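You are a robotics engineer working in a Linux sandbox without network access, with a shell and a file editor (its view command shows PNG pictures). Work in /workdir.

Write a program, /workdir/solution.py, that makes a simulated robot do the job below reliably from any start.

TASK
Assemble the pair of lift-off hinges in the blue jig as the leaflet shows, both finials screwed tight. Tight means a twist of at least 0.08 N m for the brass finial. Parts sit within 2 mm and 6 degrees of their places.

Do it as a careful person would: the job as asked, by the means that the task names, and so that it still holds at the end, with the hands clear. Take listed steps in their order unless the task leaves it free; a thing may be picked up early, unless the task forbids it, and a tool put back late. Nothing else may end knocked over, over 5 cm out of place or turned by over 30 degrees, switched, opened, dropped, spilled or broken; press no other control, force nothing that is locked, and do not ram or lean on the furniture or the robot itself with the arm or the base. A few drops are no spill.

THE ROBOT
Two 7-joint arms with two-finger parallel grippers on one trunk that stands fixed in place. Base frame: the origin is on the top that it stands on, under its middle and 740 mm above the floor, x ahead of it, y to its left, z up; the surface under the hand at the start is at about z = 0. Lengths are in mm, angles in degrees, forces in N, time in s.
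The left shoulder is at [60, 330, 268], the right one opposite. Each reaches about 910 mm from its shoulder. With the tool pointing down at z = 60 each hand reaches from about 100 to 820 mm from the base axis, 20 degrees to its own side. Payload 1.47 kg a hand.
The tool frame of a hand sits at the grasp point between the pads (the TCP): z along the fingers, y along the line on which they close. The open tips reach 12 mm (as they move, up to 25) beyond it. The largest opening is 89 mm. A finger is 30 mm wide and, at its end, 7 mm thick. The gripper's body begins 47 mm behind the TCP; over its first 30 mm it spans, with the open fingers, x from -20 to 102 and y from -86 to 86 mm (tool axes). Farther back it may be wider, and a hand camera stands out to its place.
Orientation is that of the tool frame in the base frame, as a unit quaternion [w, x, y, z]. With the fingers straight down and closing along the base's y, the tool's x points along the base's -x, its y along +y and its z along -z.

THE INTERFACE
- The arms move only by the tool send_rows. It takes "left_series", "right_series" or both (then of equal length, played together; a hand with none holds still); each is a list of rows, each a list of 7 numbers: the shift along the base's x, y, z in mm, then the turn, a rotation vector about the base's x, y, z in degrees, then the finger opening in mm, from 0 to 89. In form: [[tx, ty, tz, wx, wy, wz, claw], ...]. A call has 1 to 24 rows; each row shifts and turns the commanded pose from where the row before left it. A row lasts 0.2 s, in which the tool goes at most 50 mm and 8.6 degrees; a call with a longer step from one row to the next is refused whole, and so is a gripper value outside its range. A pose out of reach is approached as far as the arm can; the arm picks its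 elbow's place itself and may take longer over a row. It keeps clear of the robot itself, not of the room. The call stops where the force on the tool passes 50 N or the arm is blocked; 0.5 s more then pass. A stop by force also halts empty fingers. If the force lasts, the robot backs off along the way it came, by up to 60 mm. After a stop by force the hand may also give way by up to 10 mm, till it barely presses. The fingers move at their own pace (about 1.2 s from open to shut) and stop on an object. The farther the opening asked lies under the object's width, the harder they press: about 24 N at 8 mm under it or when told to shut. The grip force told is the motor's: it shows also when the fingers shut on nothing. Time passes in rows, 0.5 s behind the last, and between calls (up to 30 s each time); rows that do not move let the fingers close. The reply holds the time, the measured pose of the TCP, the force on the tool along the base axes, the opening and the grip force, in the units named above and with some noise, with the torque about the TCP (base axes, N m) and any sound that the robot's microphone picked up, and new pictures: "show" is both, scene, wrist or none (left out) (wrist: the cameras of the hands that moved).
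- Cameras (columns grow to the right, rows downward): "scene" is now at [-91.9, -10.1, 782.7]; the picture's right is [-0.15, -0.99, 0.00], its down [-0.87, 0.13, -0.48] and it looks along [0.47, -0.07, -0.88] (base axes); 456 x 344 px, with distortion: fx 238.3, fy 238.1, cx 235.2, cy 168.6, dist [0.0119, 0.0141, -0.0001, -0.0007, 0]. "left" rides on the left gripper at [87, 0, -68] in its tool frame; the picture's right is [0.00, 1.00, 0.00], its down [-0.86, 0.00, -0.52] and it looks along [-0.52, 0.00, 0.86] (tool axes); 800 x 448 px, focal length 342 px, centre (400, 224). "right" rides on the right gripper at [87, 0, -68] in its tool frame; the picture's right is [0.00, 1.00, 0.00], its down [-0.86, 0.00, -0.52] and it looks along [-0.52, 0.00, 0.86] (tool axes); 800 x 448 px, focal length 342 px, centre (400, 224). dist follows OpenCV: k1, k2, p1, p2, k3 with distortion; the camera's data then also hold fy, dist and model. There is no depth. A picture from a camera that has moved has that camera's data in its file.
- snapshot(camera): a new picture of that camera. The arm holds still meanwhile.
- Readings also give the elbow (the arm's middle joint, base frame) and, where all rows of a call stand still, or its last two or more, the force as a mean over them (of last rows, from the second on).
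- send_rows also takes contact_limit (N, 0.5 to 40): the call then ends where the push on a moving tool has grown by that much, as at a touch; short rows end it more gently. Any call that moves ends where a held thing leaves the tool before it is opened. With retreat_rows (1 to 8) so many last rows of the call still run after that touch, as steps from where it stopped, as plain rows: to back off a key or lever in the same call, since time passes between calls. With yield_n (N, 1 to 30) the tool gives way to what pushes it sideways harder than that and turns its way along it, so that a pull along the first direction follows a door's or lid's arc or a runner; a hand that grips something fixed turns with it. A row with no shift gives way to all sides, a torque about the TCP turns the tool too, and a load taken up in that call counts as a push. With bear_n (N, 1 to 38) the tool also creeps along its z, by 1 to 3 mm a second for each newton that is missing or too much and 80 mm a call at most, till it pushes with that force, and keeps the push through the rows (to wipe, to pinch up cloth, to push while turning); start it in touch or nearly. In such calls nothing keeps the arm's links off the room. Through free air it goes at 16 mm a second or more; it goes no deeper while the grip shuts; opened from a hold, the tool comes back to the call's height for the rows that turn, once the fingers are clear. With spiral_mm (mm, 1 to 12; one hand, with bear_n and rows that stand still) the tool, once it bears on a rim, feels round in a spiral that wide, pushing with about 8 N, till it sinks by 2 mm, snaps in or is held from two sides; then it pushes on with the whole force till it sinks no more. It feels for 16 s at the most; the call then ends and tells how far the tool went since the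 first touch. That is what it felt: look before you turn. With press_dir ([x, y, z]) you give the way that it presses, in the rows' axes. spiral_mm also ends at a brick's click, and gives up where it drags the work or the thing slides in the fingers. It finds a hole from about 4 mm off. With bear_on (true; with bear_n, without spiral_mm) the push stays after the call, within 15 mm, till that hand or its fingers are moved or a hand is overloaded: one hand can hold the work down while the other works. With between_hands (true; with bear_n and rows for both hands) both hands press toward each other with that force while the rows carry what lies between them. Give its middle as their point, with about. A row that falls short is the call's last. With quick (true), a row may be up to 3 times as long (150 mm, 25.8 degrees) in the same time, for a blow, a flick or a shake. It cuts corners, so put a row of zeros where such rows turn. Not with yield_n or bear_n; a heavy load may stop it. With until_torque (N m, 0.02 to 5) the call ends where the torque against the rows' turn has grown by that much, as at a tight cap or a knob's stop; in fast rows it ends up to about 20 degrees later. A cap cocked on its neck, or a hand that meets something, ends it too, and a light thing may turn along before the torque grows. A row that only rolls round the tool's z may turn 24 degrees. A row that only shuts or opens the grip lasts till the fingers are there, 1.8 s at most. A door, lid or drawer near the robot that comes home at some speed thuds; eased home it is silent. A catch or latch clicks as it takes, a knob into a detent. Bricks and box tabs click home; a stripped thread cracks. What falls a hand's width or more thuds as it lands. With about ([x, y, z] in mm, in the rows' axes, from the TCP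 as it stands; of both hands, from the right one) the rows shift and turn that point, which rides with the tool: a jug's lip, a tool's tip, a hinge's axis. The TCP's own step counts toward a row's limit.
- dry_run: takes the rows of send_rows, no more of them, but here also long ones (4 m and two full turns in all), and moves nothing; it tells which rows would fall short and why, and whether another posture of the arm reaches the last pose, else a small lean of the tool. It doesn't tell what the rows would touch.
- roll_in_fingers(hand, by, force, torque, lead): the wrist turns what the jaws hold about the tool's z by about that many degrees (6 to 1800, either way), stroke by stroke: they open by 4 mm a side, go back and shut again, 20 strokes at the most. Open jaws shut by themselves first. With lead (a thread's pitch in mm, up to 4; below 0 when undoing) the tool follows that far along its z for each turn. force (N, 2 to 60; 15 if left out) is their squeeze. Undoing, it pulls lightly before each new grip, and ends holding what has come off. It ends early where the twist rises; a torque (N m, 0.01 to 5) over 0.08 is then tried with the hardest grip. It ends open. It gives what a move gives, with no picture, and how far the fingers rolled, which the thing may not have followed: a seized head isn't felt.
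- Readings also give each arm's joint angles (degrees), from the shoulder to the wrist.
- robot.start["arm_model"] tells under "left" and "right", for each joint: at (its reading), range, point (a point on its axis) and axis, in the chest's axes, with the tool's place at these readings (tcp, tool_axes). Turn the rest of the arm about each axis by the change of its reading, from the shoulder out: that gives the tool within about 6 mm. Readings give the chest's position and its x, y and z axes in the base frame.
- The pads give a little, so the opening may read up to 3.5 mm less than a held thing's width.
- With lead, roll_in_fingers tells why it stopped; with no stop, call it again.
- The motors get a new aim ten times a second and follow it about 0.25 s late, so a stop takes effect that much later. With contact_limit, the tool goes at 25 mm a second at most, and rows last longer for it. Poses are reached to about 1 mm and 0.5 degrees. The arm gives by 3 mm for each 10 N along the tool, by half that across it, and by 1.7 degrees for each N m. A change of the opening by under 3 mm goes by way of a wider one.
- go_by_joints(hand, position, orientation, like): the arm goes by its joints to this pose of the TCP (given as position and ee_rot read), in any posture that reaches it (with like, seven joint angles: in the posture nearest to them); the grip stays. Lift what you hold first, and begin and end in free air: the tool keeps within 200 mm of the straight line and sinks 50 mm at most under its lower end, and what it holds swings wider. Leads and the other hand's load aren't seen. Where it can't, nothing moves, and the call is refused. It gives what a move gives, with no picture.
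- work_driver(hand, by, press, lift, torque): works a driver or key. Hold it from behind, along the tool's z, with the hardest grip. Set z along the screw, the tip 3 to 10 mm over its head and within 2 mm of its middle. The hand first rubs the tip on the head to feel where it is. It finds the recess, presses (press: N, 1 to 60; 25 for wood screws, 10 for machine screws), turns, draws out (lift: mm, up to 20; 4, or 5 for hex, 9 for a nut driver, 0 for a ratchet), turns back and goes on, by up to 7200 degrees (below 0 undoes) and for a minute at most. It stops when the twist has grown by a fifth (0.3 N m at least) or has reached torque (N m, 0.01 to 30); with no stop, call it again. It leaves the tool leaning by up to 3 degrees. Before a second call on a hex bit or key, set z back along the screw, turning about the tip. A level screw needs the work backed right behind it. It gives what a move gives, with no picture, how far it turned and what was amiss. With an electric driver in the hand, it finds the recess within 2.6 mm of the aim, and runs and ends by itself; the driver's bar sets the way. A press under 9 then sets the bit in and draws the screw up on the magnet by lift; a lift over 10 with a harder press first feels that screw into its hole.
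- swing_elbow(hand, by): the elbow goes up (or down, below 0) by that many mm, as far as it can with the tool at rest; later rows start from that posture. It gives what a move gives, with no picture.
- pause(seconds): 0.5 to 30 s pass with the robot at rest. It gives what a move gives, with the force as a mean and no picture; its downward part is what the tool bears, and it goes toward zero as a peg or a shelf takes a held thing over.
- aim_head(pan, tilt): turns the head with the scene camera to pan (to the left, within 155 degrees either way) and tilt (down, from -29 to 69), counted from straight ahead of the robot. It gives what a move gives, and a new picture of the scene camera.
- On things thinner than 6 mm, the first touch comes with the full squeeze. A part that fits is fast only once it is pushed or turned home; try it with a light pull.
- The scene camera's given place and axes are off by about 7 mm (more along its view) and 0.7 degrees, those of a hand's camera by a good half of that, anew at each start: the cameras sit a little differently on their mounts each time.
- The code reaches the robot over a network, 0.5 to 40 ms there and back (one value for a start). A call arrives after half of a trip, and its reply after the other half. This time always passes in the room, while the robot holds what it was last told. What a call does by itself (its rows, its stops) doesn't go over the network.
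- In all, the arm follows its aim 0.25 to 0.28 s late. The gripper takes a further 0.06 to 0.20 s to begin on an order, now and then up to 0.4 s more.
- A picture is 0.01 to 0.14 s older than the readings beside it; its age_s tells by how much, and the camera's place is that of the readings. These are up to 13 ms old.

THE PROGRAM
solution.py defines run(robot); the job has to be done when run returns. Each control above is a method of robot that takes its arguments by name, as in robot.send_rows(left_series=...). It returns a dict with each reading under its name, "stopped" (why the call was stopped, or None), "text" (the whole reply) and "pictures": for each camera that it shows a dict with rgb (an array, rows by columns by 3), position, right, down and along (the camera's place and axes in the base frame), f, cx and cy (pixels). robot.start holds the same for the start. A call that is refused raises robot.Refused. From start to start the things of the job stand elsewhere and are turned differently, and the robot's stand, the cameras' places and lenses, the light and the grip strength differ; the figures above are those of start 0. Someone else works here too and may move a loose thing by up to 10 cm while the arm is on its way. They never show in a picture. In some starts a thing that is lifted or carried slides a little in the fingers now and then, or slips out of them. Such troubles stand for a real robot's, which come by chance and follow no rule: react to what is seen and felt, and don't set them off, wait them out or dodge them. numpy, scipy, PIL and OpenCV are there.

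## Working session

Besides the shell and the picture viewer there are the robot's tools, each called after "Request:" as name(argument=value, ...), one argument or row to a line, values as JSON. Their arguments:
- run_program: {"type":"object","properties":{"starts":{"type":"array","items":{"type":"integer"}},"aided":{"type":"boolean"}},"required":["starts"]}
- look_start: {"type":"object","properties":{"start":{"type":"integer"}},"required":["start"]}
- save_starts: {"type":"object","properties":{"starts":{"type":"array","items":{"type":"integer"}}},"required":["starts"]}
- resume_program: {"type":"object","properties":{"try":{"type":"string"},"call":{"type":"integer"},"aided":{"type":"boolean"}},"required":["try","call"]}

Start 0 reads:
time: 0.0
left_position: [446.2, 122.9, 277.4]
left_ee_rot: [0.0, 0.0, 1.0, 0.0]
left_wrist_force: [0.0, -0.8, -0.3]
left_ft_torque: [0.01, 0.0, 0.01]
left_width: 89.1
left_finger_force: 0.0
left_joint angles: [40.7, -7.8, -11.8, 117.1, -1.7, 70.6, -150.4]
left_elbow: [75.9, 329.8, 565.9]
right_position: [404.4, -225.1, 324.6]
right_ee_rot: [0.0, 0.0, 1.0, 0.0]
right_wrist_force: [-0.8, 0.0, -0.1]
right_ft_torque: [-0.02, 0.03, -0.02]
right_width: 88.9
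right_finger_force: 0.0
right_joint angles: [77.4, -36.4, -44.4, 122.4, -24.6, 85.8, -138.9]
right_elbow: [65.1, -475.6, 526.2]
chest position: [-0.2, 0.0, 268.0]
chest axes: [[1.0, -0.0002, 0.0], [0.0002, 1.0, 0.0], [0.0, 0.0, 1.0]]
head pan, tilt: [-8.5, 61.5]
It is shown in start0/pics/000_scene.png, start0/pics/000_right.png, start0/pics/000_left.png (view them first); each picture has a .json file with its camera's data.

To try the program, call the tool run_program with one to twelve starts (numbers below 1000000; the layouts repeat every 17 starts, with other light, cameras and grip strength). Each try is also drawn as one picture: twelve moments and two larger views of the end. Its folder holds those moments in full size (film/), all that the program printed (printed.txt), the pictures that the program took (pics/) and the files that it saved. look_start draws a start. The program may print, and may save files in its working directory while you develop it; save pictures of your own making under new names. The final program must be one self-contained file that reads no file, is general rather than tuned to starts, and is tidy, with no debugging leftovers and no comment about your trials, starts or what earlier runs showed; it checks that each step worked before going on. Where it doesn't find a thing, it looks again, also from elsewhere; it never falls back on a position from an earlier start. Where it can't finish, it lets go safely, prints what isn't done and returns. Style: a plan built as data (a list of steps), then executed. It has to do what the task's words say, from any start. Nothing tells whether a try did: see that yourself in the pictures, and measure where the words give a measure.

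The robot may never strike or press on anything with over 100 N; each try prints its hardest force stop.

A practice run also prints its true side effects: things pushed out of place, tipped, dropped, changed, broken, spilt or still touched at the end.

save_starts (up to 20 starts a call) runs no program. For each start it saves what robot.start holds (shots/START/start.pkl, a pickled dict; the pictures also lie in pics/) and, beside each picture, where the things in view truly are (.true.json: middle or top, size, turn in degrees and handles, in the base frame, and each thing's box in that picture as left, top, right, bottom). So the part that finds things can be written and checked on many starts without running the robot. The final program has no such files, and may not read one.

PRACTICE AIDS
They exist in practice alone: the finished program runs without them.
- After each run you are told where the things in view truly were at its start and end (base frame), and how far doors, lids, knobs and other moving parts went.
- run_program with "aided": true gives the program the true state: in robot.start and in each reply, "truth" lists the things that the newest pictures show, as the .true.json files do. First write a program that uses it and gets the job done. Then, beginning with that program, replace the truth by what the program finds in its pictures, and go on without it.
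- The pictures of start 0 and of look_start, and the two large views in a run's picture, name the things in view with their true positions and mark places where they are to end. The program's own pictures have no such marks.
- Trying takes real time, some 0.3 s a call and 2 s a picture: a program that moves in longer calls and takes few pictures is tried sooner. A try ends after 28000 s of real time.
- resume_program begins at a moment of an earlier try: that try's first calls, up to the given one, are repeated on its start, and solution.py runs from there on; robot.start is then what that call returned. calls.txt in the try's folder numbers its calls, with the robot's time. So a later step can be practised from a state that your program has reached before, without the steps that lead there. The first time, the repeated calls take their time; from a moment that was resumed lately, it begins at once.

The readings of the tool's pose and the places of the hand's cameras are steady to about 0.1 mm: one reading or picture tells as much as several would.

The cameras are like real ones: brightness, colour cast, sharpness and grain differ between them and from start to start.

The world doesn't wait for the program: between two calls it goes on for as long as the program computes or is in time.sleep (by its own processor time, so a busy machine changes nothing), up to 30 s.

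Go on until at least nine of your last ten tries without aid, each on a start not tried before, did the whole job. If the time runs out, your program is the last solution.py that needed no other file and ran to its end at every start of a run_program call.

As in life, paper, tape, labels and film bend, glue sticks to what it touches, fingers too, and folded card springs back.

```bash
cd /workdir; ls -laR . | head -50; cat start0/pics/*.json; nproc; free -g; python3 -c "import numpy, scipy, cv2, PIL; print(numpy.__version__, scipy.__version__, cv2.__version__, PIL.__version__)"
```

```text
.:
total 16
drwxr-xr-x  4 agent agent 4096 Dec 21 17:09 .
drwxr-xr-x 22 root  root  4096 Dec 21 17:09 ..
drwxr-xr-x  2 agent agent 4096 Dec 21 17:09 pics
drwxr-xr-x  3 agent agent 4096 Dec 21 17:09 start0

./pics:
total 8
drwxr-xr-x 2 agent agent 4096 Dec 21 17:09 .
drwxr-xr-x 4 agent agent 4096 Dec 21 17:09 ..

./start0:
total 12
drwxr-xr-x 3 agent agent 4096 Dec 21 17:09 .
drwxr-xr-x 4 agent agent 4096 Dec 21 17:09 ..
drwxr-xr-x 2 agent agent 4096 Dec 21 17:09 pics

./start0/pics:
total 976
drwxr-xr-x 2 agent agent   4096 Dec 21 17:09 .
drwxr-xr-x 3 agent agent   4096 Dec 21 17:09 ..
-rw-r--r-- 1 agent agent    194 Jan  1  1970 000_left.json
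-rw-r--r-- 1 agent agent 380831 Jan  1  1970 000_left.png
-rw-r--r-- 1 agent agent    192 Jan  1  1970 000_right.json
-rw-r--r-- 1 agent agent 384477 Jan  1  1970 000_right.png
-rw-r--r-- 1 agent agent    273 Jan  1  1970 000_scene.json
-rw-r--r-- 1 agent agent 209760 Jan  1  1970 000_scene.png
{"position": [359.8, 123.2, 346.1], "right": [0.0008, 1.0, -0.0008], "down": [0.8561, -0.0003, 0.5169], "along": [0.5169, -0.0011, -0.8561], "f": 341.8, "cx": 400.0, "cy": 224.0, "age_s": 0.036}{"position": [317.9, -225.6, 392.1], "right": [0.001, 1.0, -0.0013], "down": [0.8559, -0.0002, 0.517], "along": [0.517, -0.0016, -0.8559], "f": 341.8, "cx": 400.0, "cy": 224.0, "age_s": 0.056}{"position": [-91.9, -10.1, 782.7], "right": [-0.1478, -0.989, 0.0], "down": [-0.8693, 0.1299, -0.4768], "along": [0.4716, -0.0705, -0.879], "f": 238.3, "cx": 235.2, "cy": 168.6, "fy": 238.1, "dist": [0.0119, 0.0141, -0.0001, -0.0007, 0], "model": "radial", "age_s": 0.049}2
               total        used        free      shared  buff/cache   available
Mem:               3           0           3           0           0           3
Swap:              0           0           0
2.3.5 1.16.1 4.12.0 12.3.0
```

View /workdir/start0/pics/000_scene.png

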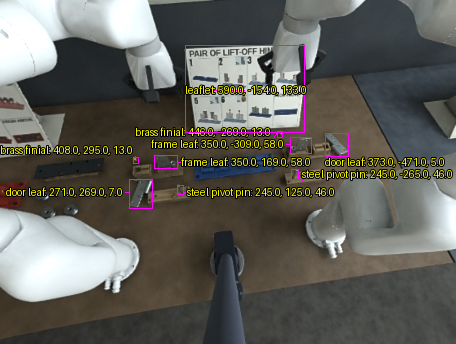

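View /workdir/start0/pics/000_right.png

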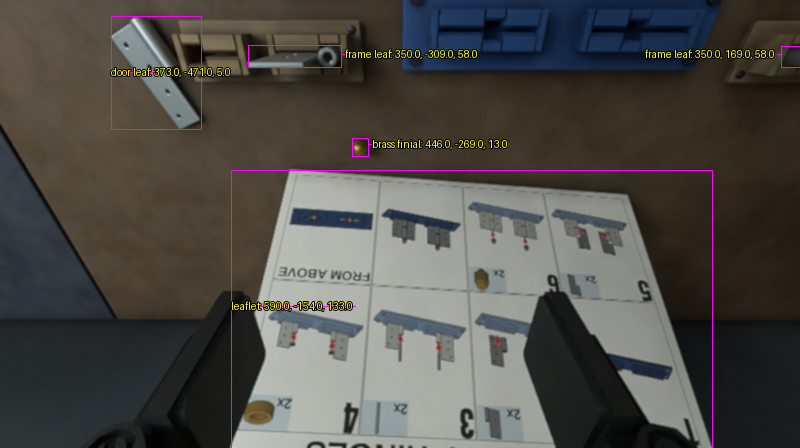

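View /workdir/start0/pics/000_left.png

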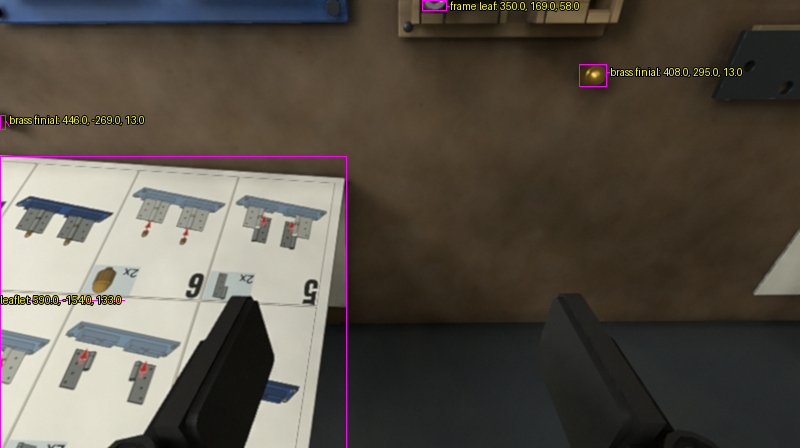

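Request:
save_starts(
  starts=[0,1,2,3,4,5,6,7,8,9,10,11,12,13,14,15,16],
)

```text
shots/0: start.pkl, pics/000_scene.true.json, pics/000_right.true.json, pics/000_left.true.json
shots/1: start.pkl, pics/000_scene.true.json, pics/000_right.true.json, pics/000_left.true.json
shots/2: start.pkl, pics/000_scene.true.json, pics/000_right.true.json, pics/000_left.true.json
shots/3: start.pkl, pics/000_scene.true.json, pics/000_right.true.json, pics/000_left.true.json
shots/4: start.pkl, pics/000_scene.true.json, pics/000_right.true.json, pics/000_left.true.json
shots/5: start.pkl, pics/000_scene.true.json, pics/000_right.true.json, pics/000_left.true.json
shots/6: start.pkl, pics/000_scene.true.json, pics/000_right.true.json, pics/000_left.true.json
shots/7: start.pkl, pics/000_scene.true.json, pics/000_right.true.json, pics/000_left.true.json
shots/8: start.pkl, pics/000_scene.true.json, pics/000_right.true.json, pics/000_left.true.json
shots/9: start.pkl, pics/000_scene.true.json, pics/000_right.true.json, pics/000_left.true.json
shots/10: start.pkl, pics/000_scene.true.json, pics/000_right.true.json, pics/000_left.true.json
shots/11: start.pkl, pics/000_scene.true.json, pics/000_right.true.json, pics/000_left.true.json
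shots/12: start.pkl, pics/000_scene.true.json, pics/000_right.true.json, pics/000_left.true.json
shots/13: start.pkl, pics/000_scene.true.json, pics/000_right.true.json, pics/000_left.true.json
shots/14: start.pkl, pics/000_scene.true.json, pics/000_right.true.json, pics/000_left.true.json
shots/15: start.pkl, pics/000_scene.true.json, pics/000_right.true.json, pics/000_left.true.json
shots/16: start.pkl, pics/000_scene.true.json, pics/000_right.true.json, pics/000_left.true.json
```

Request:
look_start(
  start=1,
)

```text
time: 0.0
left_position: [379.6, 264.6, 298.3]
left_ee_rot: [0.001, 0.0, 1.0, 0.001]
left_wrist_force: [-0.1, 0.6, 0.3]
left_ft_torque: [-0.04, -0.02, 0.02]
left_width: 88.9
left_finger_force: 0.1
left_joint angles: [74.0, -47.1, -43.6, 131.2, -30.5, 87.1, -137.3]
left_elbow: [45.6, 520.7, 495.8]
right_position: [385.1, -71.8, 317.7]
right_ee_rot: [0.0, 0.001, 1.0, 0.0]
right_wrist_force: [-0.6, 0.0, -0.5]
right_ft_torque: [0.0, -0.01, 0.01]
right_width: 88.8
right_finger_force: 0.1
right_joint angles: [40.8, -12.5, -2.1, 115.4, -0.5, 77.1, -141.1]
right_elbow: [51.9, -338.9, 565.2]
chest position: [0.1, 0.0, 267.9]
chest axes: [[1.0, -0.0002, 0.0], [0.0002, 1.0, 0.0], [0.0, 0.0, 1.0]]
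head pan, tilt: [-3.7, 62.6]
pictures: runs/002_start1/pics/000_scene.png, runs/002_start1/pics/000_right.png, runs/002_start1/pics/000_left.png
```

```bash
cd /workdir; cat shots/0/pics/000_scene.true.json; echo; cat shots/0/pics/000_right.true.json; echo; python3 -c "
import pickle
d=pickle.load(open('shots/0/start.pkl','rb'))
for k,v in d.items():
    if k=='pictures':
        for c,p in v.items(): print(c,{a:(b if a!='rgb' else b.shape) for a,b in p.items()})
    else: print(k,repr(v))
"; ls shots/0/pics
```

```text
{"time_s": 0.0, "things": [{"name": "frame leaf", "centre": [350.0, 169.0, 58.0], "size": [58.0, 16.0, 100.0], "yaw": 90.0, "tilt": 0, "foot_top_z": [8.0, 108.0], "box": [154, 155, 177, 168]}, {"name": "steel pivot pin", "centre": [245.0, 125.0, 46.0], "size": [8.0, 8.0, 76.0], "yaw": -90.0, "tilt": 0, "foot_top_z": [8.0, 84.0], "box": [177, 185, 183, 194]}, {"name": "door leaf", "centre": [271.0, 269.0, 7.0], "size": [48.0, 16.0, 100.0], "yaw": 69.0, "tilt": 85, "foot_top_z": [-6.0, 20.0], "box": [129, 179, 152, 208]}, {"name": "frame leaf", "centre": [350.0, -309.0, 58.0], "size": [58.0, 16.0, 100.0], "yaw": -90.0, "tilt": 0, "foot_top_z": [8.0, 108.0], "box": [290, 137, 311, 153]}, {"name": "steel pivot pin", "centre": [245.0, -265.0, 46.0], "size": [8.0, 8.0, 76.0], "yaw": -90.0, "tilt": 0, "foot_top_z": [8.0, 84.0], "box": [291, 169, 298, 179]}, {"name": "door leaf", "centre": [373.0, -471.0, 5.0], "size": [48.0, 16.0, 100.0], "yaw": -67.0, "tilt": 90, "foot_top_z": [-6.0, 17.0], "box": [325, 133, 348, 156]}, {"name": "brass finial", "centre": [408.0, 295.0, 13.0], "size": [17.0, 17.0, 26.0], "yaw": -129.0, "tilt": 0, "foot_top_z": [0.0, 26.0], "box": [133, 157, 138, 163]}, {"name": "brass finial", "centre": [446.0, -269.0, 13.0], "size": [17.0, 17.0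, 26.0], "yaw": 63.0, "tilt": 0, "foot_top_z": [0.0, 26.0], "box": [277, 131, 282, 137]}, {"name": "leaflet", "centre": [590.0, -154.0, 133.0], "size": [420.0, 193.0, 265.0], "yaw": -95.0, "tilt": 0, "foot_top_z": [0.0, 265.0], "box": [185, 45, 304, 132]}]}
{"time_s": 0.0, "things": [{"name": "frame leaf", "centre": [350.0, 169.0, 58.0], "size": [58.0, 16.0, 100.0], "yaw": 90.0, "tilt": 0, "foot_top_z": [8.0, 108.0], "box": [781, 46, 800, 67]}, {"name": "steel pivot pin", "centre": [245.0, 125.0, 46.0], "size": [8.0, 8.0, 76.0], "yaw": -90.0, "tilt": 0, "foot_top_z": [8.0, 84.0]}, {"name": "door leaf", "centre": [271.0, 269.0, 7.0], "size": [48.0, 16.0, 100.0], "yaw": 69.0, "tilt": 85, "foot_top_z": [-6.0, 20.0]}, {"name": "frame leaf", "centre": [350.0, -309.0, 58.0], "size": [58.0, 16.0, 100.0], "yaw": -90.0, "tilt": 0, "foot_top_z": [8.0, 108.0], "box": [248, 45, 341, 67]}, {"name": "steel pivot pin", "centre": [245.0, -265.0, 46.0], "size": [8.0, 8.0, 76.0], "yaw": -90.0, "tilt": 0, "foot_top_z": [8.0, 84.0]}, {"name": "door leaf", "centre": [373.0, -471.0, 5.0], "size": [48.0, 16.0, 100.0], "yaw": -67.0, "tilt": 90, "foot_top_z": [-6.0, 17.0], "box": [111, 16, 201, 129]}, {"name": "brass finial", "centre": [408.0, 295.0, 13.0], "size": [17.0, 17.0, 26.0], "yaw": -129.0, "tilt": 0, "foot_top_z": [0.0, 26.0]}, {"name": "brass finial", "centre": [446.0, -269.0, 13.0], "size": [17.0, 17.0, 26.0], "yaw": 63.0, "tilt": 0, "foot_top_z": [0.0, 26.0], "box": [352, 138, 368, 156]}, {"name": "leaflet", "centre": [590.0, -154.0, 133.0], "size": [420.0, 193.0, 265.0], "yaw": -95.0, "tilt": 0, "foot_top_z": [0.0, 265.0], "box": [231, 170, 712, 448]}]}
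stopped None
text 'time: 0.0\nleft_position: [446.2, 122.9, 277.4]\nleft_ee_rot: [0.0, 0.0, 1.0, 0.0]\nleft_wrist_force: [0.0, -0.8, -0.3]\nleft_ft_torque: [0.01, 0.0, 0.01]\nleft_width: 89.1\nleft_finger_force: 0.0\nleft_joint angles: [40.7, -7.8, -11.8, 117.1, -1.7, 70.6, -150.4]\nleft_elbow: [75.9, 329.8, 565.9]\nright_position: [404.4, -225.1, 324.6]\nright_ee_rot: [0.0, 0.0, 1.0, 0.0]\nright_wrist_force: [-0.8, 0.0, -0.1]\nright_ft_torque: [-0.02, 0.03, -0.02]\nright_width: 88.9\nright_finger_force: 0.0\nright_joint angles: [77.4, -36.4, -44.4, 122.4, -24.6, 85.8, -138.9]\nright_elbow: [65.1, -475.6, 526.2]\nchest position: [-0.2, 0.0, 268.0]\nchest axes: [[1.0, -0.0002, 0.0], [0.0002, 1.0, 0.0], [0.0, 0.0, 1.0]]\nhead pan, tilt: [-8.5, 61.5]'
time 0.0
left_position [446.2, 122.9, 277.4]
left_ee_rot [0.0, 0.0, 1.0, 0.0]
left_wrist_force [0.0, -0.8, -0.3]
left_ft_torque [0.01, 0.0, 0.01]
left_width 89.1
left_finger_force 0.0
left_joint angles [40.7, -7.8, -11.8, 117.1, -1.7, 70.6, -150.4]
left_elbow [75.9, 329.8, 565.9]
right_position [404.4, -225.1, 324.6]
right_ee_rot [0.0, 0.0, 1.0, 0.0]
right_wrist_force [-0.8, 0.0, -0.1]
right_ft_torque [-0.02, 0.03, -0.02]
right_width 88.9
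right_finger_force 0.0
right_joint angles [77.4, -36.4, -44.4, 122.4, -24.6, 85.8, -138.9]
right_elbow [65.1, -475.6, 526.2]
chest position [-0.2, 0.0, 268.0]
chest axes [[1.0, -0.0002, 0.0], [0.0002, 1.0, 0.0], [0.0, 0.0, 1.0]]
head pan, tilt [-8.5, 61.5]
scene {'position': array([-91.9, -10.1, 782.7]), 'right': array([-0.1478, -0.989 ,  0.    ]), 'down': array([-0.8693,  0.1299, -0.4768]), 'along': array([ 0.4716, -0.0705, -0.879 ]), 'f': 238.3, 'cx': 235.2, 'cy': 168.6, 'fy': 238.1, 'dist': array([ 0.0119,  0.0141, -0.0001, -0.0007,  0.    ]), 'model': 'radial', 'age_s': 0.049, 'rgb': (344, 456, 3)}
right {'position': array([ 317.9, -225.6,  392.1]), 'right': array([ 0.001 ,  1.    , -0.0013]), 'down': array([ 8.559e-01, -2.000e-04,  5.170e-01]), 'along': array([ 0.517 , -0.0016, -0.8559]), 'f': 341.8, 'cx': 400.0, 'cy': 224.0, 'age_s': 0.056, 'rgb': (448, 800, 3)}
left {'position': array([359.8, 123.2, 346.1]), 'right': array([ 8.e-04,  1.e+00, -8.e-04]), 'down': array([ 8.561e-01, -3.000e-04,  5.169e-01]), 'along': array([ 0.5169, -0.0011, -0.8561]), 'f': 341.8, 'cx': 400.0, 'cy': 224.0, 'age_s': 0.036, 'rgb': (448, 800, 3)}
arm_model {'left': {'at': [40.71, -7.78, -11.82, 117.07, -1.69, 70.56, -150.44], 'range': [[-175.0, 175.0], [-116.0, 118.0], [-175.0, 175.0], [-3.0, 181.0], [-175.0, 175.0], [-95.0, 178.0], [-175.0, 175.0]], 'point': [[60.0, 330.0, 0.0], [60.0, 330.0, 0.0], [29.9, 355.9, 290.3], [75.5, 330.8, 297.3], [380.0, 160.7, 256.3], [380.0, 160.7, 256.3], [446.1, 123.2, 159.3]], 'axis': [[0.0, 0.0, -1.0], [0.6523, 0.758, 0.0], [0.1026, -0.0883, -0.9908], [0.4847, 0.8743, -0.0277], [-0.8202, 0.4653, 0.3329], [0.4934, 0.8698, 0.0001], [-0.0001, 0.0, 1.0]], 'slides': [False, False, False, False, False, False, False], 'tcp': [446.1, 123.2, 9.5], 'tool_axes':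 [[-1.0, 0.0001, -0.0001], [0.0001, 1.0, 0.0], [0.0001, 0.0, -1.0]]}, 'right': {'at': [77.36, -36.36, -44.37, 122.37, -24.59, 85.79, -138.92], 'range': [[-175.0, 175.0], [-116.0, 118.0], [-175.0, 175.0], [-3.0, 181.0], [-175.0, 175.0], [-95.0, 178.0], [-175.0, 175.0]], 'point': [[60.0, -330.0, 0.0], [60.0, -330.0, 0.0], [22.0, -499.5, 236.0], [64.4, -478.0, 258.2], [347.1, -274.6, 303.5], [347.1, -274.6, 303.5], [404.5, -224.7, 206.5]], 'axis': [[0.0, 0.0, 1.0], [-0.9758, 0.2188, 0.0], [-0.1297, -0.5785, 0.8053], [-0.5743, 0.7059, 0.4145], [0.7522, 0.6549, -0.0732], [-0.6567, 0.7541, -0.0006], [0.0006, -0.0003, -1.0]], 'slides': [False, False, False, False, False, False, False], 'tcp': [404.5, -224.8, 56.7], 'tool_axes': [[-1.0, 0.0005, -0.0006], [0.0005, 1.0, -0.0003], [0.0006, -0.0003, -1.0]]}}
000_left.json
000_left.png
000_left.true.json
000_right.json
000_right.png
000_right.true.json
000_scene.json
000_scene.png
000_scene.true.json
```

View /workdir/runs/002_start1/pics/000_scene.png

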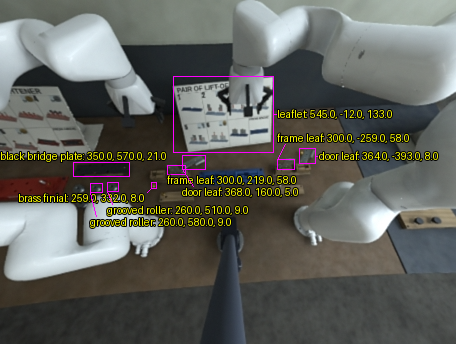

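View /workdir/runs/002_start1/pics/000_right.png

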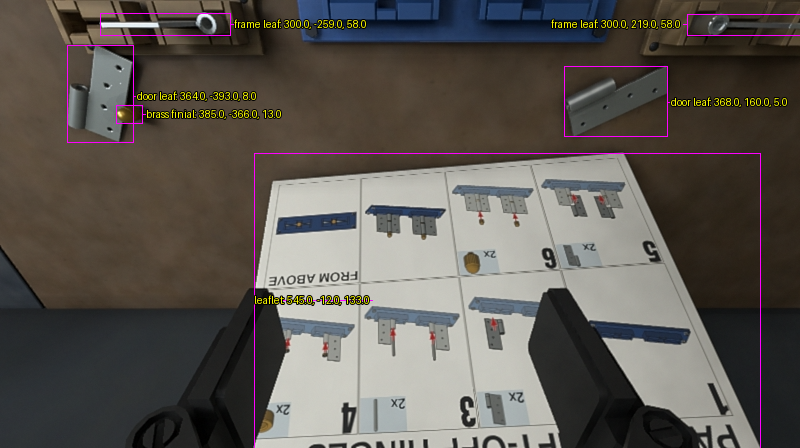

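View /workdir/runs/002_start1/pics/000_left.png

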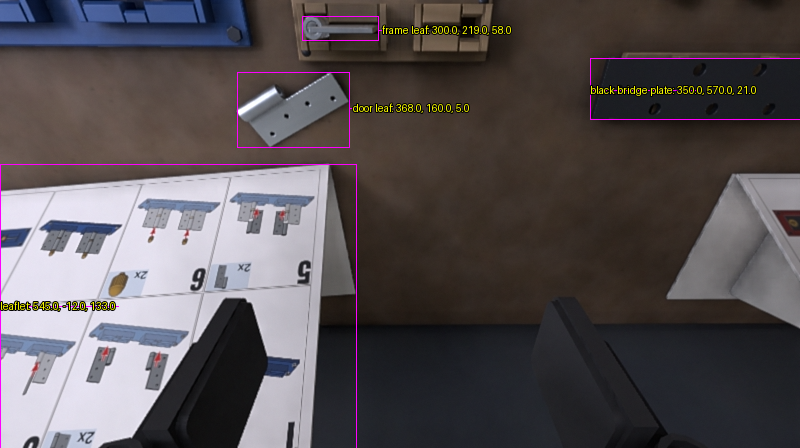

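```bash
cd /workdir; python3 -c "
import json,pickle
for s in range(17):
    seen={}
    for c in ['scene','left','right']:
        for t in json.load(open(f'shots/{s}/pics/000_{c}.true.json'))['things']:
            seen[(t['name'],tuple(t['centre']))]=t
    d=pickle.load(open(f'shots/{s}/start.pkl','rb'))
    print('start',s,d['left_position'],d['right_position'],d['chest position'],d['head pan, tilt'])
    for k in sorted(seen):
        t=seen[k]
        print('   ',t['name'],t['centre'],t['size'],t['yaw'],t['tilt'],t['foot_top_z'],{a:b for a,b in t.items() if a not in ('name','centre','size','yaw','tilt','foot_top_z','box')})
"
```

```text
start 0 [446.2, 122.9, 277.4] [404.4, -225.1, 324.6] [-0.2, 0.0, 268.0] [-8.5, 61.5]
    brass finial [408.0, 295.0, 13.0] [17.0, 17.0, 26.0] -129.0 0 [0.0, 26.0] {}
    brass finial [446.0, -269.0, 13.0] [17.0, 17.0, 26.0] 63.0 0 [0.0, 26.0] {}
    door leaf [271.0, 269.0, 7.0] [48.0, 16.0, 100.0] 69.0 85 [-6.0, 20.0] {}
    door leaf [373.0, -471.0, 5.0] [48.0, 16.0, 100.0] -67.0 90 [-6.0, 17.0] {}
    frame leaf [350.0, -309.0, 58.0] [58.0, 16.0, 100.0] -90.0 0 [8.0, 108.0] {}
    frame leaf [350.0, 169.0, 58.0] [58.0, 16.0, 100.0] 90.0 0 [8.0, 108.0] {}
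    leaflet [590.0, -154.0, 133.0] [420.0, 193.0, 265.0] -95.0 0 [0.0, 265.0] {}
    steel pivot pin [245.0, -265.0, 46.0] [8.0, 8.0, 76.0] -90.0 0 [8.0, 84.0] {}
    steel pivot pin [245.0, 125.0, 46.0] [8.0, 8.0, 76.0] -90.0 0 [8.0, 84.0] {}
start 1 [379.6, 264.6, 298.3] [385.1, -71.8, 317.7] [0.1, 0.0, 267.9] [-3.7, 62.6]
    black bridge plate [350.0, 570.0, 21.0] [228.0, 54.0, 6.0] -90.0 0 [18.0, 24.0] {}
    brass finial [259.0, 332.0, 8.0] [17.0, 17.0, 26.0] -92.0 90 [-3.0, 20.0] {}
    brass finial [385.0, -366.0, 13.0] [17.0, 17.0, 26.0] -16.0 0 [0.0, 26.0] {}
    door leaf [364.0, -393.0, 8.0] [48.0, 16.0, 100.0] 58.0 93 [-6.0, 23.0] {}
    door leaf [368.0, 160.0, 5.0] [48.0, 16.0, 100.0] 28.0 90 [-6.0, 17.0] {}
    frame leaf [300.0, -259.0, 58.0] [58.0, 16.0, 100.0] -90.0 0 [8.0, 108.0] {}
    frame leaf [300.0, 219.0, 58.0] [58.0, 16.0, 100.0] 90.0 0 [8.0, 108.0] {}
    grooved roller [260.0, 510.0, 9.0] [36.0, 36.0, 18.0] -90.0 0 [0.0, 18.0] {}
    grooved roller [260.0, 580.0, 9.0] [36.0, 36.0, 18.0] -90.0 0 [0.0, 18.0] {}
    leaflet [545.0, -12.0, 133.0] [420.0, 193.0, 265.0] -85.0 0 [0.0, 265.0] {}
start 2 [364.6, 142.9, 317.1] [411.9, -211.1, 295.8] [-0.1, -0.1, 268.0] [-14.4, 61.3]
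    brass finial [322.0, -76.0, 21.0] [17.0, 17.0, 26.0] 141.0 52 [4.0, 39.0] {}
    brass finial [350.0, 316.0, 8.0] [17.0, 17.0, 26.0] 179.0 90 [-3.0, 20.0] {}
    door leaf [118.0, 60.0, 5.0] [48.0, 16.0, 100.0] -179.0 90 [-6.0, 17.0] {}
    door leaf [224.0, -432.0, 5.0] [48.0, 16.0, 100.0] -68.0 90 [-6.0, 17.0] {}
    frame leaf [350.0, -309.0, 58.0] [58.0, 16.0, 100.0] -90.0 0 [8.0, 108.0] {}
    frame leaf [350.0, 169.0, 58.0] [58.0, 16.0, 100.0] 90.0 0 [8.0, 108.0] {}
    grooved roller [310.0, 460.0, 9.0] [36.0, 36.0, 18.0] -90.0 0 [0.0, 18.0] {}
    leaflet [580.0, -103.0, 133.0] [420.0, 193.0, 265.0] -97.0 0 [0.0, 265.0] {}
start 3 [386.1, 65.2, 322.6] [395.1, -331.7, 313.2] [-0.0, 0.0, 268.2] [-8.1, 62.8]
    brass finial [358.0, -55.0, 13.0] [17.0, 17.0, 26.0] -140.0 0 [0.0, 26.0] {}
    brass finial [381.0, -281.0, 13.0] [17.0, 17.0, 26.0] 69.0 0 [0.0, 26.0] {}
    door leaf [305.0, 72.0, 18.0] [48.0, 16.0, 100.0] 102.0 105 [-6.0, 43.0] {}
    door leaf [356.0, -178.0, 8.0] [48.0, 16.0, 100.0] -120.0 83 [-6.0, 22.0] {}
    frame leaf [300.0, -309.0, 58.0] [58.0, 16.0, 100.0] -90.0 0 [8.0, 108.0] {}
    frame leaf [300.0, 169.0, 58.0] [58.0, 16.0, 100.0] 90.0 0 [8.0, 108.0] {}
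    leaflet [536.0, -124.0, 133.0] [420.0, 193.0, 265.0] -86.0 0 [0.0, 265.0] {}
start 4 [371.8, 275.3, 335.0] [387.6, -55.3, 279.2] [-0.1, -0.0, 267.9] [7.6, 63.0]
    brass finial [439.0, -239.0, 13.0] [17.0, 17.0, 26.0] 81.0 0 [0.0, 26.0] {}
    door leaf [186.0, 260.0, 5.0] [48.0, 16.0, 100.0] 30.0 90 [-6.0, 17.0] {}
    door leaf [425.0, 4.0, 5.0] [48.0, 16.0, 100.0] 168.0 90 [-6.0, 17.0] {}
    frame leaf [350.0, -159.0, 58.0] [58.0, 16.0, 100.0] -90.0 0 [8.0, 108.0] {}
    frame leaf [350.0, 319.0, 58.0] [58.0, 16.0, 100.0] 90.0 0 [8.0, 108.0] {}
    leaflet [579.0, 33.0, 133.0] [420.0, 193.0, 265.0] -91.0 0 [0.0, 265.0] {}
start 5 [382.9, 81.2, 346.9] [425.8, -322.1, 249.7] [-0.0, -0.1, 268.0] [-16.6, 61.8]
    brass finial [401.0, -329.0, 13.0] [17.0, 17.0, 26.0] 118.0 0 [0.0, 26.0] {}
    door leaf [215.0, 285.0, 5.0] [48.0, 16.0, 100.0] -58.0 90 [-6.0, 17.0] {}
    frame leaf [350.0, -309.0, 58.0] [58.0, 16.0, 100.0] -90.0 0 [8.0, 108.0] {}
    frame leaf [350.0, 169.0, 58.0] [58.0, 16.0, 100.0] 90.0 0 [8.0, 108.0] {}
    leaflet [527.0, -65.0, 133.0] [420.0, 193.0, 265.0] -99.0 0 [0.0, 265.0] {}
start 6 [462.3, 25.2, 246.7] [453.2, -365.4, 282.9] [0.1, -0.0, 268.0] [-8.2, 59.0]
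    brass finial [405.0, -107.0, 13.0] [17.0, 17.0, 26.0] -105.0 0 [0.0, 26.0] {}
    door leaf [304.0, 231.0, 9.0] [48.0, 16.0, 100.0] -18.0 90 [0.0, 18.0] {}
    door leaf [421.0, -478.0, 9.0] [48.0, 16.0, 100.0] 79.0 91 [0.0, 18.0] {}
    frame leaf [350.0, -359.0, 58.0] [58.0, 16.0, 100.0] -90.0 0 [8.0, 108.0] {}
    frame leaf [350.0, 119.0, 58.0] [58.0, 16.0, 100.0] 90.0 0 [8.0, 108.0] {}
    leaflet [571.0, -81.0, 133.0] [420.0, 193.0, 265.0] -96.0 0 [0.0, 265.0] {}
start 7 [414.8, 414.3, 252.0] [462.4, -20.0, 322.4] [0.1, 0.1, 268.1] [6.4, 62.4]
    black bridge plate [400.0, 670.0, 21.0] [228.0, 54.0, 6.0] -90.0 0 [18.0, 24.0] {}
    brass finial [208.0, -203.0, 13.0] [17.0, 17.0, 26.0] 46.0 0 [0.0, 26.0] {}
    brass finial [382.0, 471.0, 13.0] [17.0, 17.0, 26.0] -127.0 0 [0.0, 26.0] {}
    door leaf [234.0, -273.0, 5.0] [48.0, 16.0, 100.0] 83.0 90 [-6.0, 17.0] {}
    door leaf [397.0, 212.0, 9.0] [48.0, 16.0, 100.0] -154.0 88 [-2.0, 21.0] {}
    frame leaf [350.0, -159.0, 58.0] [58.0, 16.0, 100.0] -90.0 0 [8.0, 108.0] {}
    frame leaf [350.0, 319.0, 58.0] [58.0, 16.0, 100.0] 90.0 0 [8.0, 108.0] {}
    grooved roller [310.0, 610.0, 9.0] [36.0, 36.0, 18.0] -90.0 0 [0.0, 18.0] {}
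    grooved roller [310.0, 680.0, 9.0] [36.0, 36.0, 18.0] -90.0 0 [0.0, 18.0] {}
    grooved roller [310.0, 750.0, 9.0] [36.0, 36.0, 18.0] -90.0 0 [0.0, 18.0] {}
    leaflet [531.0, 178.0, 133.0] [420.0, 193.0, 265.0] -81.0 0 [0.0, 265.0] {}
    steel pivot pin [245.0, -115.0, 46.0] [8.0, 8.0, 76.0] -90.0 0 [8.0, 84.0] {}
    steel pivot pin [245.0, 275.0, 46.0] [8.0, 8.0, 76.0] -90.0 0 [8.0, 84.0] {}
start 8 [428.6, 174.0, 256.5] [435.7, -156.4, 260.8] [-0.0, -0.2, 267.9] [-8.2, 60.7]
    black bridge plate [400.0, 520.0, 21.0] [228.0, 54.0, 6.0] -90.0 0 [18.0, 24.0] {}
    brass finial [443.0, 287.0, 13.0] [17.0, 17.0, 26.0] -77.0 0 [0.0, 26.0] {}
    brass finial [444.0, -338.0, 8.0] [17.0, 17.0, 26.0] 113.0 90 [-3.0, 20.0] {}
    door leaf [168.0, 94.0, 5.0] [48.0, 16.0, 100.0] 142.0 90 [-6.0, 17.0] {}
    door leaf [433.0, -415.0, 5.0] [48.0, 16.0, 100.0] -25.0 90 [-6.0, 17.0] {}
    frame leaf [350.0, -309.0, 58.0] [58.0, 16.0, 100.0] -90.0 0 [8.0, 108.0] {}
    frame leaf [350.0, 169.0, 58.0] [58.0, 16.0, 100.0] 90.0 0 [8.0, 108.0] {}
    grooved roller [242.0, 495.0, 9.0] [36.0, 36.0, 18.0] -90.0 0 [0.0, 18.0] {}
    grooved roller [310.0, 460.0, 9.0] [36.0, 36.0, 18.0] -90.0 0 [0.0, 18.0] {}
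    grooved roller [310.0, 530.0, 9.0] [36.0, 36.0, 18.0] -90.0 0 [0.0, 18.0] {}
    leaflet [535.0, -105.0, 133.0] [420.0, 193.0, 265.0] -95.0 0 [0.0, 265.0] {}
start 9 [416.6, 201.4, 312.7] [404.9, -224.1, 284.4] [0.0, 0.0, 268.0] [-6.1, 63.1]
    brass finial [339.0, -417.0, 13.0] [17.0, 17.0, 26.0] 50.0 0 [0.0, 26.0] {}
    door leaf [269.0, 81.0, 9.0] [48.0, 16.0, 100.0] 24.0 88 [-3.0, 21.0] {}
    door leaf [393.0, -59.0, 9.0] [48.0, 16.0, 100.0] 45.0 95 [-6.0, 25.0] {}
    frame leaf [350.0, -259.0, 58.0] [58.0, 16.0, 100.0] -90.0 0 [8.0, 108.0] {}
    frame leaf [350.0, 219.0, 58.0] [58.0, 16.0, 100.0] 90.0 0 [8.0, 108.0] {}
    grooved roller [310.0, 510.0, 9.0] [36.0, 36.0, 18.0] -90.0 0 [0.0, 18.0] {}
    leaflet [595.0, -96.0, 133.0] [420.0, 193.0, 265.0] -91.0 0 [0.0, 265.0] {}
start 10 [379.3, 265.4, 342.9] [372.6, -119.6, 317.5] [-0.1, -0.2, 268.0] [-5.6, 61.3]
    brass finial [305.0, -359.0, 8.0] [17.0, 17.0, 26.0] 52.0 90 [-2.0, 18.0] {}
    door leaf [109.0, 138.0, 5.0] [48.0, 16.0, 100.0] -6.0 90 [-6.0, 17.0] {}
    door leaf [216.0, 15.0, 5.0] [48.0, 16.0, 100.0] 170.0 90 [-6.0, 17.0] {}
    frame leaf [300.0, -209.0, 58.0] [58.0, 16.0, 100.0] -90.0 0 [8.0, 108.0] {}
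    frame leaf [300.0, 269.0, 58.0] [58.0, 16.0, 100.0] 90.0 0 [8.0, 108.0] {}
    leaflet [536.0, 94.0, 133.0] [420.0, 193.0, 265.0] -90.0 0 [0.0, 265.0] {}
start 11 [462.8, 6.7, 274.1] [118.2, -726.2, 305.9] [-0.2, -0.0, 268.2] [-28.6, 63.9]
    black thumb screw [83.0, -885.0, 28.0] [25.0, 25.0, 39.0] -90.0 0 [8.0, 47.0] {}
    brass bearing ring [249.0, -413.0, 27.0] [16.0, 16.0, 6.0] -93.0 0 [24.0, 30.0] {}
    brass finial [164.0, 158.0, 13.0] [17.0, 17.0, 26.0] 28.0 0 [0.0, 26.0] {}
    brass finial [249.0, -282.0, 13.0] [17.0, 17.0, 26.0] 149.0 0 [0.0, 26.0] {}
    door leaf [81.0, -449.0, 5.0] [48.0, 16.0, 100.0] 67.0 90 [-6.0, 17.0] {}
    door leaf [419.0, 8.0, 7.0] [48.0, 16.0, 100.0] -156.0 85 [-6.0, 20.0] {}
    frame leaf [350.0, -409.0, 58.0] [58.0, 16.0, 100.0] -90.0 0 [8.0, 108.0] {}
    frame leaf [350.0, 69.0, 58.0] [58.0, 16.0, 100.0] 90.0 0 [8.0, 108.0] {}
    guide pillar [185.0, -930.0, 54.0] [12.0, 12.0, 92.0] -90.0 0 [8.0, 100.0] {}
    guide pillar [185.0, -870.0, 54.0] [12.0, 12.0, 92.0] -90.0 0 [8.0, 100.0] {}
    hole punch [135.0, -970.0, 29.0] [12.0, 12.0, 41.0] -90.0 0 [8.0, 49.0] {}
    hole punch [135.0, -920.0, 29.0] [12.0, 12.0, 41.0] -90.0 0 [8.0, 49.0] {}
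    hole punch [135.0, -870.0, 29.0] [12.0, 12.0, 41.0] -90.0 0 [8.0, 49.0] {}
    leaflet [573.0, -288.0, 133.0] [420.0, 193.0, 265.0] -93.0 0 [0.0, 265.0] {}
    steel pivot pin [245.0, -365.0, 46.0] [8.0, 8.0, 76.0] -90.0 0 [8.0, 84.0] {}
    steel pivot pin [245.0, 25.0, 46.0] [8.0, 8.0, 76.0] -90.0 0 [8.0, 84.0] {}
start 12 [441.5, 495.9, 247.6] [390.0, -39.2, 310.3] [-0.1, 0.1, 268.0] [5.9, 64.7]
    black bridge plate [350.0, 620.0, 21.0] [228.0, 54.0, 6.0] -90.0 0 [18.0, 24.0] {}
    brass finial [343.0, -6.0, 13.0] [17.0, 17.0, 26.0] -83.0 0 [0.0, 26.0] {}
    door leaf [177.0, 164.0, 5.0] [48.0, 16.0, 100.0] -127.0 90 [-6.0, 17.0] {}
    door leaf [373.0, -298.0, 7.0] [48.0, 16.0, 100.0] -146.0 85 [-6.0, 20.0] {}
    frame leaf [300.0, -209.0, 58.0] [58.0, 16.0, 100.0] -90.0 0 [8.0, 108.0] {}
    frame leaf [300.0, 269.0, 58.0] [58.0, 16.0, 100.0] 90.0 0 [8.0, 108.0] {}
    leaflet [524.0, 87.0, 133.0] [420.0, 193.0, 265.0] -83.0 0 [0.0, 265.0] {}
    steel pivot pin [195.0, -165.0, 46.0] [8.0, 8.0, 76.0] -90.0 0 [8.0, 84.0] {}
    steel pivot pin [195.0, 225.0, 46.0] [8.0, 8.0, 76.0] -90.0 0 [8.0, 84.0] {}
start 13 [424.8, 183.7, 256.5] [442.3, -136.4, 247.3] [0.1, 0.1, 267.9] [-5.0, 63.9]
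    brass finial [414.0, -256.0, 13.0] [17.0, 17.0, 26.0] -50.0 0 [0.0, 26.0] {}
    brass finial [417.0, 135.0, 13.0] [17.0, 17.0, 26.0] -82.0 0 [0.0, 26.0] {}
    door leaf [179.0, 159.0, 5.0] [48.0, 16.0, 100.0] -168.0 90 [-6.0, 17.0] {}
    door leaf [284.0, -172.0, 10.0] [48.0, 16.0, 100.0] -111.0 95 [-6.0, 26.0] {}
    frame leaf [350.0, -259.0, 58.0] [58.0, 16.0, 100.0] -90.0 0 [8.0, 108.0] {}
    frame leaf [350.0, 219.0, 58.0] [58.0, 16.0, 100.0] 90.0 0 [8.0, 108.0] {}
    grooved roller [310.0, 510.0, 9.0] [36.0, 36.0, 18.0] -90.0 0 [0.0, 18.0] {}
    leaflet [577.0, 55.0, 133.0] [420.0, 193.0, 265.0] -96.0 0 [0.0, 265.0] {}
    steel pivot pin [245.0, -215.0, 46.0] [8.0, 8.0, 76.0] -90.0 0 [8.0, 84.0] {}
    steel pivot pin [245.0, 175.0, 46.0] [8.0, 8.0, 76.0] -90.0 0 [8.0, 84.0] {}
start 14 [461.3, 36.3, 245.0] [457.9, -381.5, 316.3] [-0.1, -0.2, 267.9] [-20.1, 62.7]
    door leaf [354.0, -468.0, 9.0] [48.0, 16.0, 100.0] -131.0 82 [-6.0, 24.0] {}
    door leaf [360.0, 171.0, 5.0] [48.0, 16.0, 100.0] 6.0 90 [-6.0, 17.0] {}
    frame leaf [300.0, -309.0, 58.0] [58.0, 16.0, 100.0] -90.0 0 [8.0, 108.0] {}
    frame leaf [300.0, 169.0, 58.0] [58.0, 16.0, 100.0] 90.0 0 [8.0, 108.0] {}
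    leaflet [481.0, -165.0, 133.0] [420.0, 193.0, 265.0] -94.0 0 [0.0, 265.0] {}
start 15 [435.5, 309.1, 288.8] [442.8, -134.7, 273.5] [0.1, -0.0, 267.7] [1.1, 62.4]
    black bridge plate [400.0, 620.0, 21.0] [228.0, 54.0, 6.0] -90.0 0 [18.0, 24.0] {}
    brass finial [254.0, -49.0, 13.0] [17.0, 17.0, 26.0] 53.0 0 [0.0, 26.0] {}
    brass finial [440.0, 131.0, 13.0] [17.0, 17.0, 26.0] -67.0 0 [0.0, 26.0] {}
    door leaf [215.0, -323.0, 5.0] [48.0, 16.0, 100.0] -52.0 90 [-6.0, 17.0] {}
    door leaf [453.0, 381.0, 5.0] [48.0, 16.0, 100.0] -110.0 90 [-6.0, 17.0] {}
    frame leaf [350.0, -209.0, 58.0] [58.0, 16.0, 100.0] -90.0 0 [8.0, 108.0] {}
    frame leaf [350.0, 269.0, 58.0] [58.0, 16.0, 100.0] 90.0 0 [8.0, 108.0] {}
    grooved roller [242.0, 595.0, 9.0] [36.0, 36.0, 18.0] -90.0 0 [0.0, 18.0] {}
    grooved roller [310.0, 560.0, 9.0] [36.0, 36.0, 18.0] -90.0 0 [0.0, 18.0] {}
    grooved roller [310.0, 630.0, 9.0] [36.0, 36.0, 18.0] -90.0 0 [0.0, 18.0] {}
    leaflet [595.0, 1.0, 133.0] [420.0, 193.0, 265.0] -92.0 0 [0.0, 265.0] {}
    steel pivot pin [245.0, -165.0, 46.0] [8.0, 8.0, 76.0] -90.0 0 [8.0, 84.0] {}
    steel pivot pin [245.0, 225.0, 46.0] [8.0, 8.0, 76.0] -90.0 0 [8.0, 84.0] {}
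start 16 [354.3, 166.9, 344.4] [363.2, -146.6, 322.7] [0.0, -0.1, 267.8] [-5.8, 62.3]
    brass bearing ring [253.0, 204.0, 27.0] [16.0, 16.0, 6.0] -83.0 0 [24.0, 30.0] {}
    brass finial [243.0, 326.0, 13.0] [17.0, 17.0, 26.0] 165.0 0 [0.0, 26.0] {}
    brass finial [387.0, -284.0, 13.0] [17.0, 17.0, 26.0] 10.0 0 [0.0, 26.0] {}
    door leaf [366.0, -411.0, 9.0] [48.0, 16.0, 100.0] 111.0 90 [0.0, 18.0] {}
    door leaf [438.0, 327.0, 5.0] [48.0, 16.0, 100.0] 118.0 90 [-6.0, 17.0] {}
    frame leaf [350.0, -259.0, 58.0] [58.0, 16.0, 100.0] -90.0 0 [8.0, 108.0] {}
    frame leaf [350.0, 219.0, 58.0] [58.0, 16.0, 100.0] 90.0 0 [8.0, 108.0] {}
    leaflet [568.0, -121.0, 133.0] [420.0, 193.0, 265.0] -91.0 0 [0.0, 265.0] {}
```

```bash
mkdir -p /workdir/dev && cd /workdir && cat > dev/base.py <<'EOF'
import numpy as np, cv2, pickle, math
from scipy.spatial.transform import Rotation as Rot

DOWN = np.array([[-1.,0,0],[0,1,0],[0,0,-1]])
def rotm(axis, deg):
    a=np.array(axis,float); return Rot.from_rotvec(a/np.linalg.norm(a)*np.radians(deg)).as_matrix()
def rz(d): return rotm([0,0,1],d)
def ry(d): return rotm([0,1,0],d)
def rx(d): return rotm([1,0,0],d)
def q2m(q): return Rot.from_quat([q[1],q[2],q[3],q[0]]).as_matrix()
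def m2q(R):
    q=Rot.from_matrix(R).as_quat(); return [q[3],q[0],q[1],q[2]]
CAM_P=np.array([87.,0,-68])
CAM_R=np.array([[0,1,0],[-0.856,0,-0.517],[-0.517,0,0.856]]).T

class Bot:
    def __init__(s, robot):
        s.r=robot; s.last=robot.start; s.w={h:float(min(89,robot.start[h+'_width'])) for h in('left','right')}; s.n=0; s.log=[]
    def pos(s,h): return np.array(s.last[h+'_position'],float)
    def rot(s,h): return q2m(s.last[h+'_ee_rot'])
    def rows(s,h,rows,**k):
        for i in range(0,len(rows),24):
            s.last=s.r.send_rows(**{h+'_series':[[float(x) for x in r] for r in rows[i:i+24]]},**k)
            if s.last['stopped']: print('STOP',s.last['stopped']); break
        return s.last
    def move(s,h,p=None,R=None,w=None,step=40,turn=8,**k):
        p=s.pos(h) if p is None else np.array(p,float)
        R=s.rot(h) if R is None else R
        if w is not None: s.w[h]=w
        d=p-s.pos(h); v=np.degrees(Rot.from_matrix(R@s.rot(h).T).as_rotvec())
        n=max(1,math.ceil(np.linalg.norm(d)/step),math.ceil(np.linalg.norm(v)/turn))
        s.rows(h,[list(d/n)+list(v/n)+[s.w[h]]]*n,**k)
        print(h,'to',np.round(p,1),'at',s.pos(h),'rot err',np.round(np.degrees(Rot.from_matrix(R@s.rot(h).T).as_rotvec()),1),'F',s.last[h+'_wrist_force'],'w',s.last[h+'_width'],'t',s.last['time'])
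        return s.last
    def snap(s,h,name=None):
        r=s.r.snapshot(camera=h)
        p=r['pictures'][h] if 'pictures' in r else r[h]
        s.log.append(dict(name=name,cam=h,pic=p,reply={k:v for k,v in r.items() if k not in('pictures','left','right','scene')}))
        return p
    def save(s): pickle.dump(s.log,open('log.pkl','wb'))
    def cam_to(s,h,cam,R,**k):
        return s.move(h,np.array(cam,float)-R@CAM_P,R,**k)
EOF
cat > dev/e1.py <<'EOF'
def run(robot):
    b=Bot(robot)
    print(dir(robot))
    # leaflet
    b.cam_to('right',[330,-130,340],ry(-25)@DOWN); p=b.snap('right','leaflet')
    print(b.log[-1]['reply'])
    R=ry(20)@DOWN
    b.move('left',[350,330,330],DOWN)
    b.cam_to('right',[330,-70,260],R); b.snap('right','jig')
    b.cam_to('right',[330,-70,170],R); b.snap('right','jig2')
    b.cam_to('right',[250,-300,300],R); b.snap('right','rackR')
    b.cam_to('right',[210,-280,200],R); b.snap('right','rackR2')
    b.cam_to('left',[250,200,300],R); b.snap('left','rackL')
    b.cam_to('left',[210,170,200],R); b.snap('left','rackL2')
    b.save()
EOF
cat dev/base.py dev/e1.py > solution.py
```

```text
(no output)
```

Request:
run_program(
  starts=[0],
  aided=true,
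)

```text
start 0: the program ran to its end; ended at 12 s after 15 calls; force stops 0; side effects: none; picture: runs/003_start0/film.png
truly, at the start (base frame, mm): frame leaf middle [350.0, 169.0, 58.0], turned 90.0 degrees; steel pivot pin middle [245.0, 125.0, 46.0], turned -90.0 degrees; door leaf middle [271.0, 269.0, 7.0], turned 69.0 degrees; frame leaf middle [350.0, -309.0, 58.0], turned -90.0 degrees; steel pivot pin middle [245.0, -265.0, 46.0], turned -90.0 degrees; door leaf middle [373.0, -471.0, 5.0], turned -67.0 degrees; brass finial middle [408.0, 295.0, 13.0], turned -129.0 degrees; brass finial middle [446.0, -269.0, 13.0], turned 63.0 degrees; leaflet middle [590.0, -154.0, 133.0], turned -95.0 degrees
truly, at the end (base frame, mm): frame leaf middle [350.0, 169.0, 58.0], turned 90.0 degrees; steel pivot pin middle [245.0, 125.0, 46.0], turned -90.0 degrees; brass bearing ring middle [237.0, 155.0, 27.0], turned -97.0 degrees; door leaf middle [271.0, 269.0, 7.0], turned 69.0 degrees; frame leaf middle [350.0, -309.0, 58.0], turned -90.0 degrees; steel pivot pin middle [245.0, -265.0, 46.0], turned -90.0 degrees; brass bearing ring middle [247.0, -303.0, 27.0], turned -104.0 degrees; door leaf middle [373.0, -471.0, 5.0], turned -67.0 degrees; brass finial middle [446.0, -269.0, 13.0], turned 63.0 degrees; grooved roller middle [310.0, 460.0, 9.0], turned -90.0 degrees; leaflet middle [590.0, -154.0, 133.0], turned -95.0 degrees; grooved roller middle [242.0, 495.0, 9.0], turned -90.0 degrees; grooved roller middle [310.0, 530.0, 9.0], turned -90.0 degrees; black bridge plate middle [400.0, 520.0, 21.0], turned -90.0 degrees; grooved roller middle [242.0, 565.0, 9.0], turned -90.0 degrees; grooved roller middle [310.0, 600.0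, 9.0], turned -90.0 degrees
__getattribute__', '__getstate__', '__gt__', '__hash__', '__init__', '__init_subclass__', '__le__', '__lt__', '__module__', '__ne__', '__new__', '__reduce__', '__reduce_ex__', '__repr__', '__setattr__', '__sizeof__', '__static_attributes__', '__str__', '__subclasshook__', '__weakref__', '_answer', '_n', 'start']
right to [ 437.6 -130.   315.1] at [ 437.7 -130.6  315. ] rot err [ 0.1 -0.   0.1] F [0.4, 0.3, 1.0] w 88.9 t 1.4
{'stopped': None, 'text': 'taken', 'taken': '', 'truth': [{'name': 'frame leaf', 'centre': [350.0, 169.0, 58.0], 'size': [58.0, 16.0, 100.0], 'yaw': 90.0, 'tilt': 0, 'foot_top_z': [8.0, 108.0]}, {'name': 'steel pivot pin', 'centre': [245.0, 125.0, 46.0], 'size': [8.0, 8.0, 76.0], 'yaw': -90.0, 'tilt': 0, 'foot_top_z': [8.0, 84.0]}, {'name': 'door leaf', 'centre': [271.0, 269.0, 7.0], 'size': [48.0, 16.0, 100.0], 'yaw': 69.0, 'tilt': 85, 'foot_top_z': [-6.0, 20.0]}, {'name': 'frame leaf', 'centre': [350.0, -309.0, 58.0], 'size': [58.0, 16.0, 100.0], 'yaw': -90.0, 'tilt': 0, 'foot_top_z': [8.0, 108.0]}, {'name': 'steel pivot pin', 'centre': [245.0, -265.0, 46.0], 'size': [8.0, 8.0, 76.0], 'yaw': -90.0, 'tilt': 0, 'foot_top_z': [8.0, 84.0]}, {'name': 'door leaf', 'centre': [373.0, -471.0, 5.0], 'size': [48.0, 16.0, 100.0], 'yaw': -67.0, 'tilt': 90, 'foot_top_z': [-6.0, 17.0]}, {'name': 'brass finial', 'centre': [408.0, 295.0, 13.0], 'size': [17.0, 17.0, 26.0], 'yaw': -129.0, 'tilt': 0, 'foot_top_z': [0.0, 26.0]}, {'name': 'brass finial', 'centre': [446.0, -269.0, 13.0], 'size': [17.0, 17.0, 26.0], 'yaw': 63.0, 'tilt': 0, 'foot_top_z': [0.0, 26.0]}, {'name': 'leaflet', 'centre': [590.0, -154.0, 133.0], 'size': [420.0, 193.0, 265.0], 'yaw': -95.0, 'tilt': 0, 'foot_top_z': [0.0, 265.0]}]}
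left to [350. 330. 330.] at [348.4 330.8 329.6] rot err [0.2 0.1 0. ] F [-0.2, 0.9, -0.1] w 89.1 t 3.1
right to [388.5 -70.  166.3] at [386.9 -67.9 167.3] rot err [-0.   0.4 -0.1] F [0.4, -0.8, 0.3] w 88.9 t 4.8
right to [388.5 -70.   76.3] at [389.6 -69.6  75.2] rot err [-0.2 -0.2 -0.2] F [0.9, 0.3, 0.6] w 88.9 t 6.0
right to [ 308.5 -300.   206.3] at [ 307.9 -300.8  205.4] rot err [ 0.  -0.2  0.2] F [0.6, 0.3, -0.7] w 88.9 t 8.1
right to [ 268.5 -280.   106.3] at [ 270.  -280.5  107.9] rot err [ 0.2 -0.5  0.1] F [-0.5, 0.7, 0.1] w 88.9 t 9.2
left to [308.5 200.  206.3] at [309.8 199.7 205.4] rot err [-0.1  0.2  0.2] F [-0.1, 1.1, 0.0] w 89.1 t 10.8
left to [268.5 170.  106.3] at [267.3 171.1 105.6] rot err [ 0.  -0.3  0. ] F [-0.3, 1.4, 0.2] w 89.1 t 11.9
```

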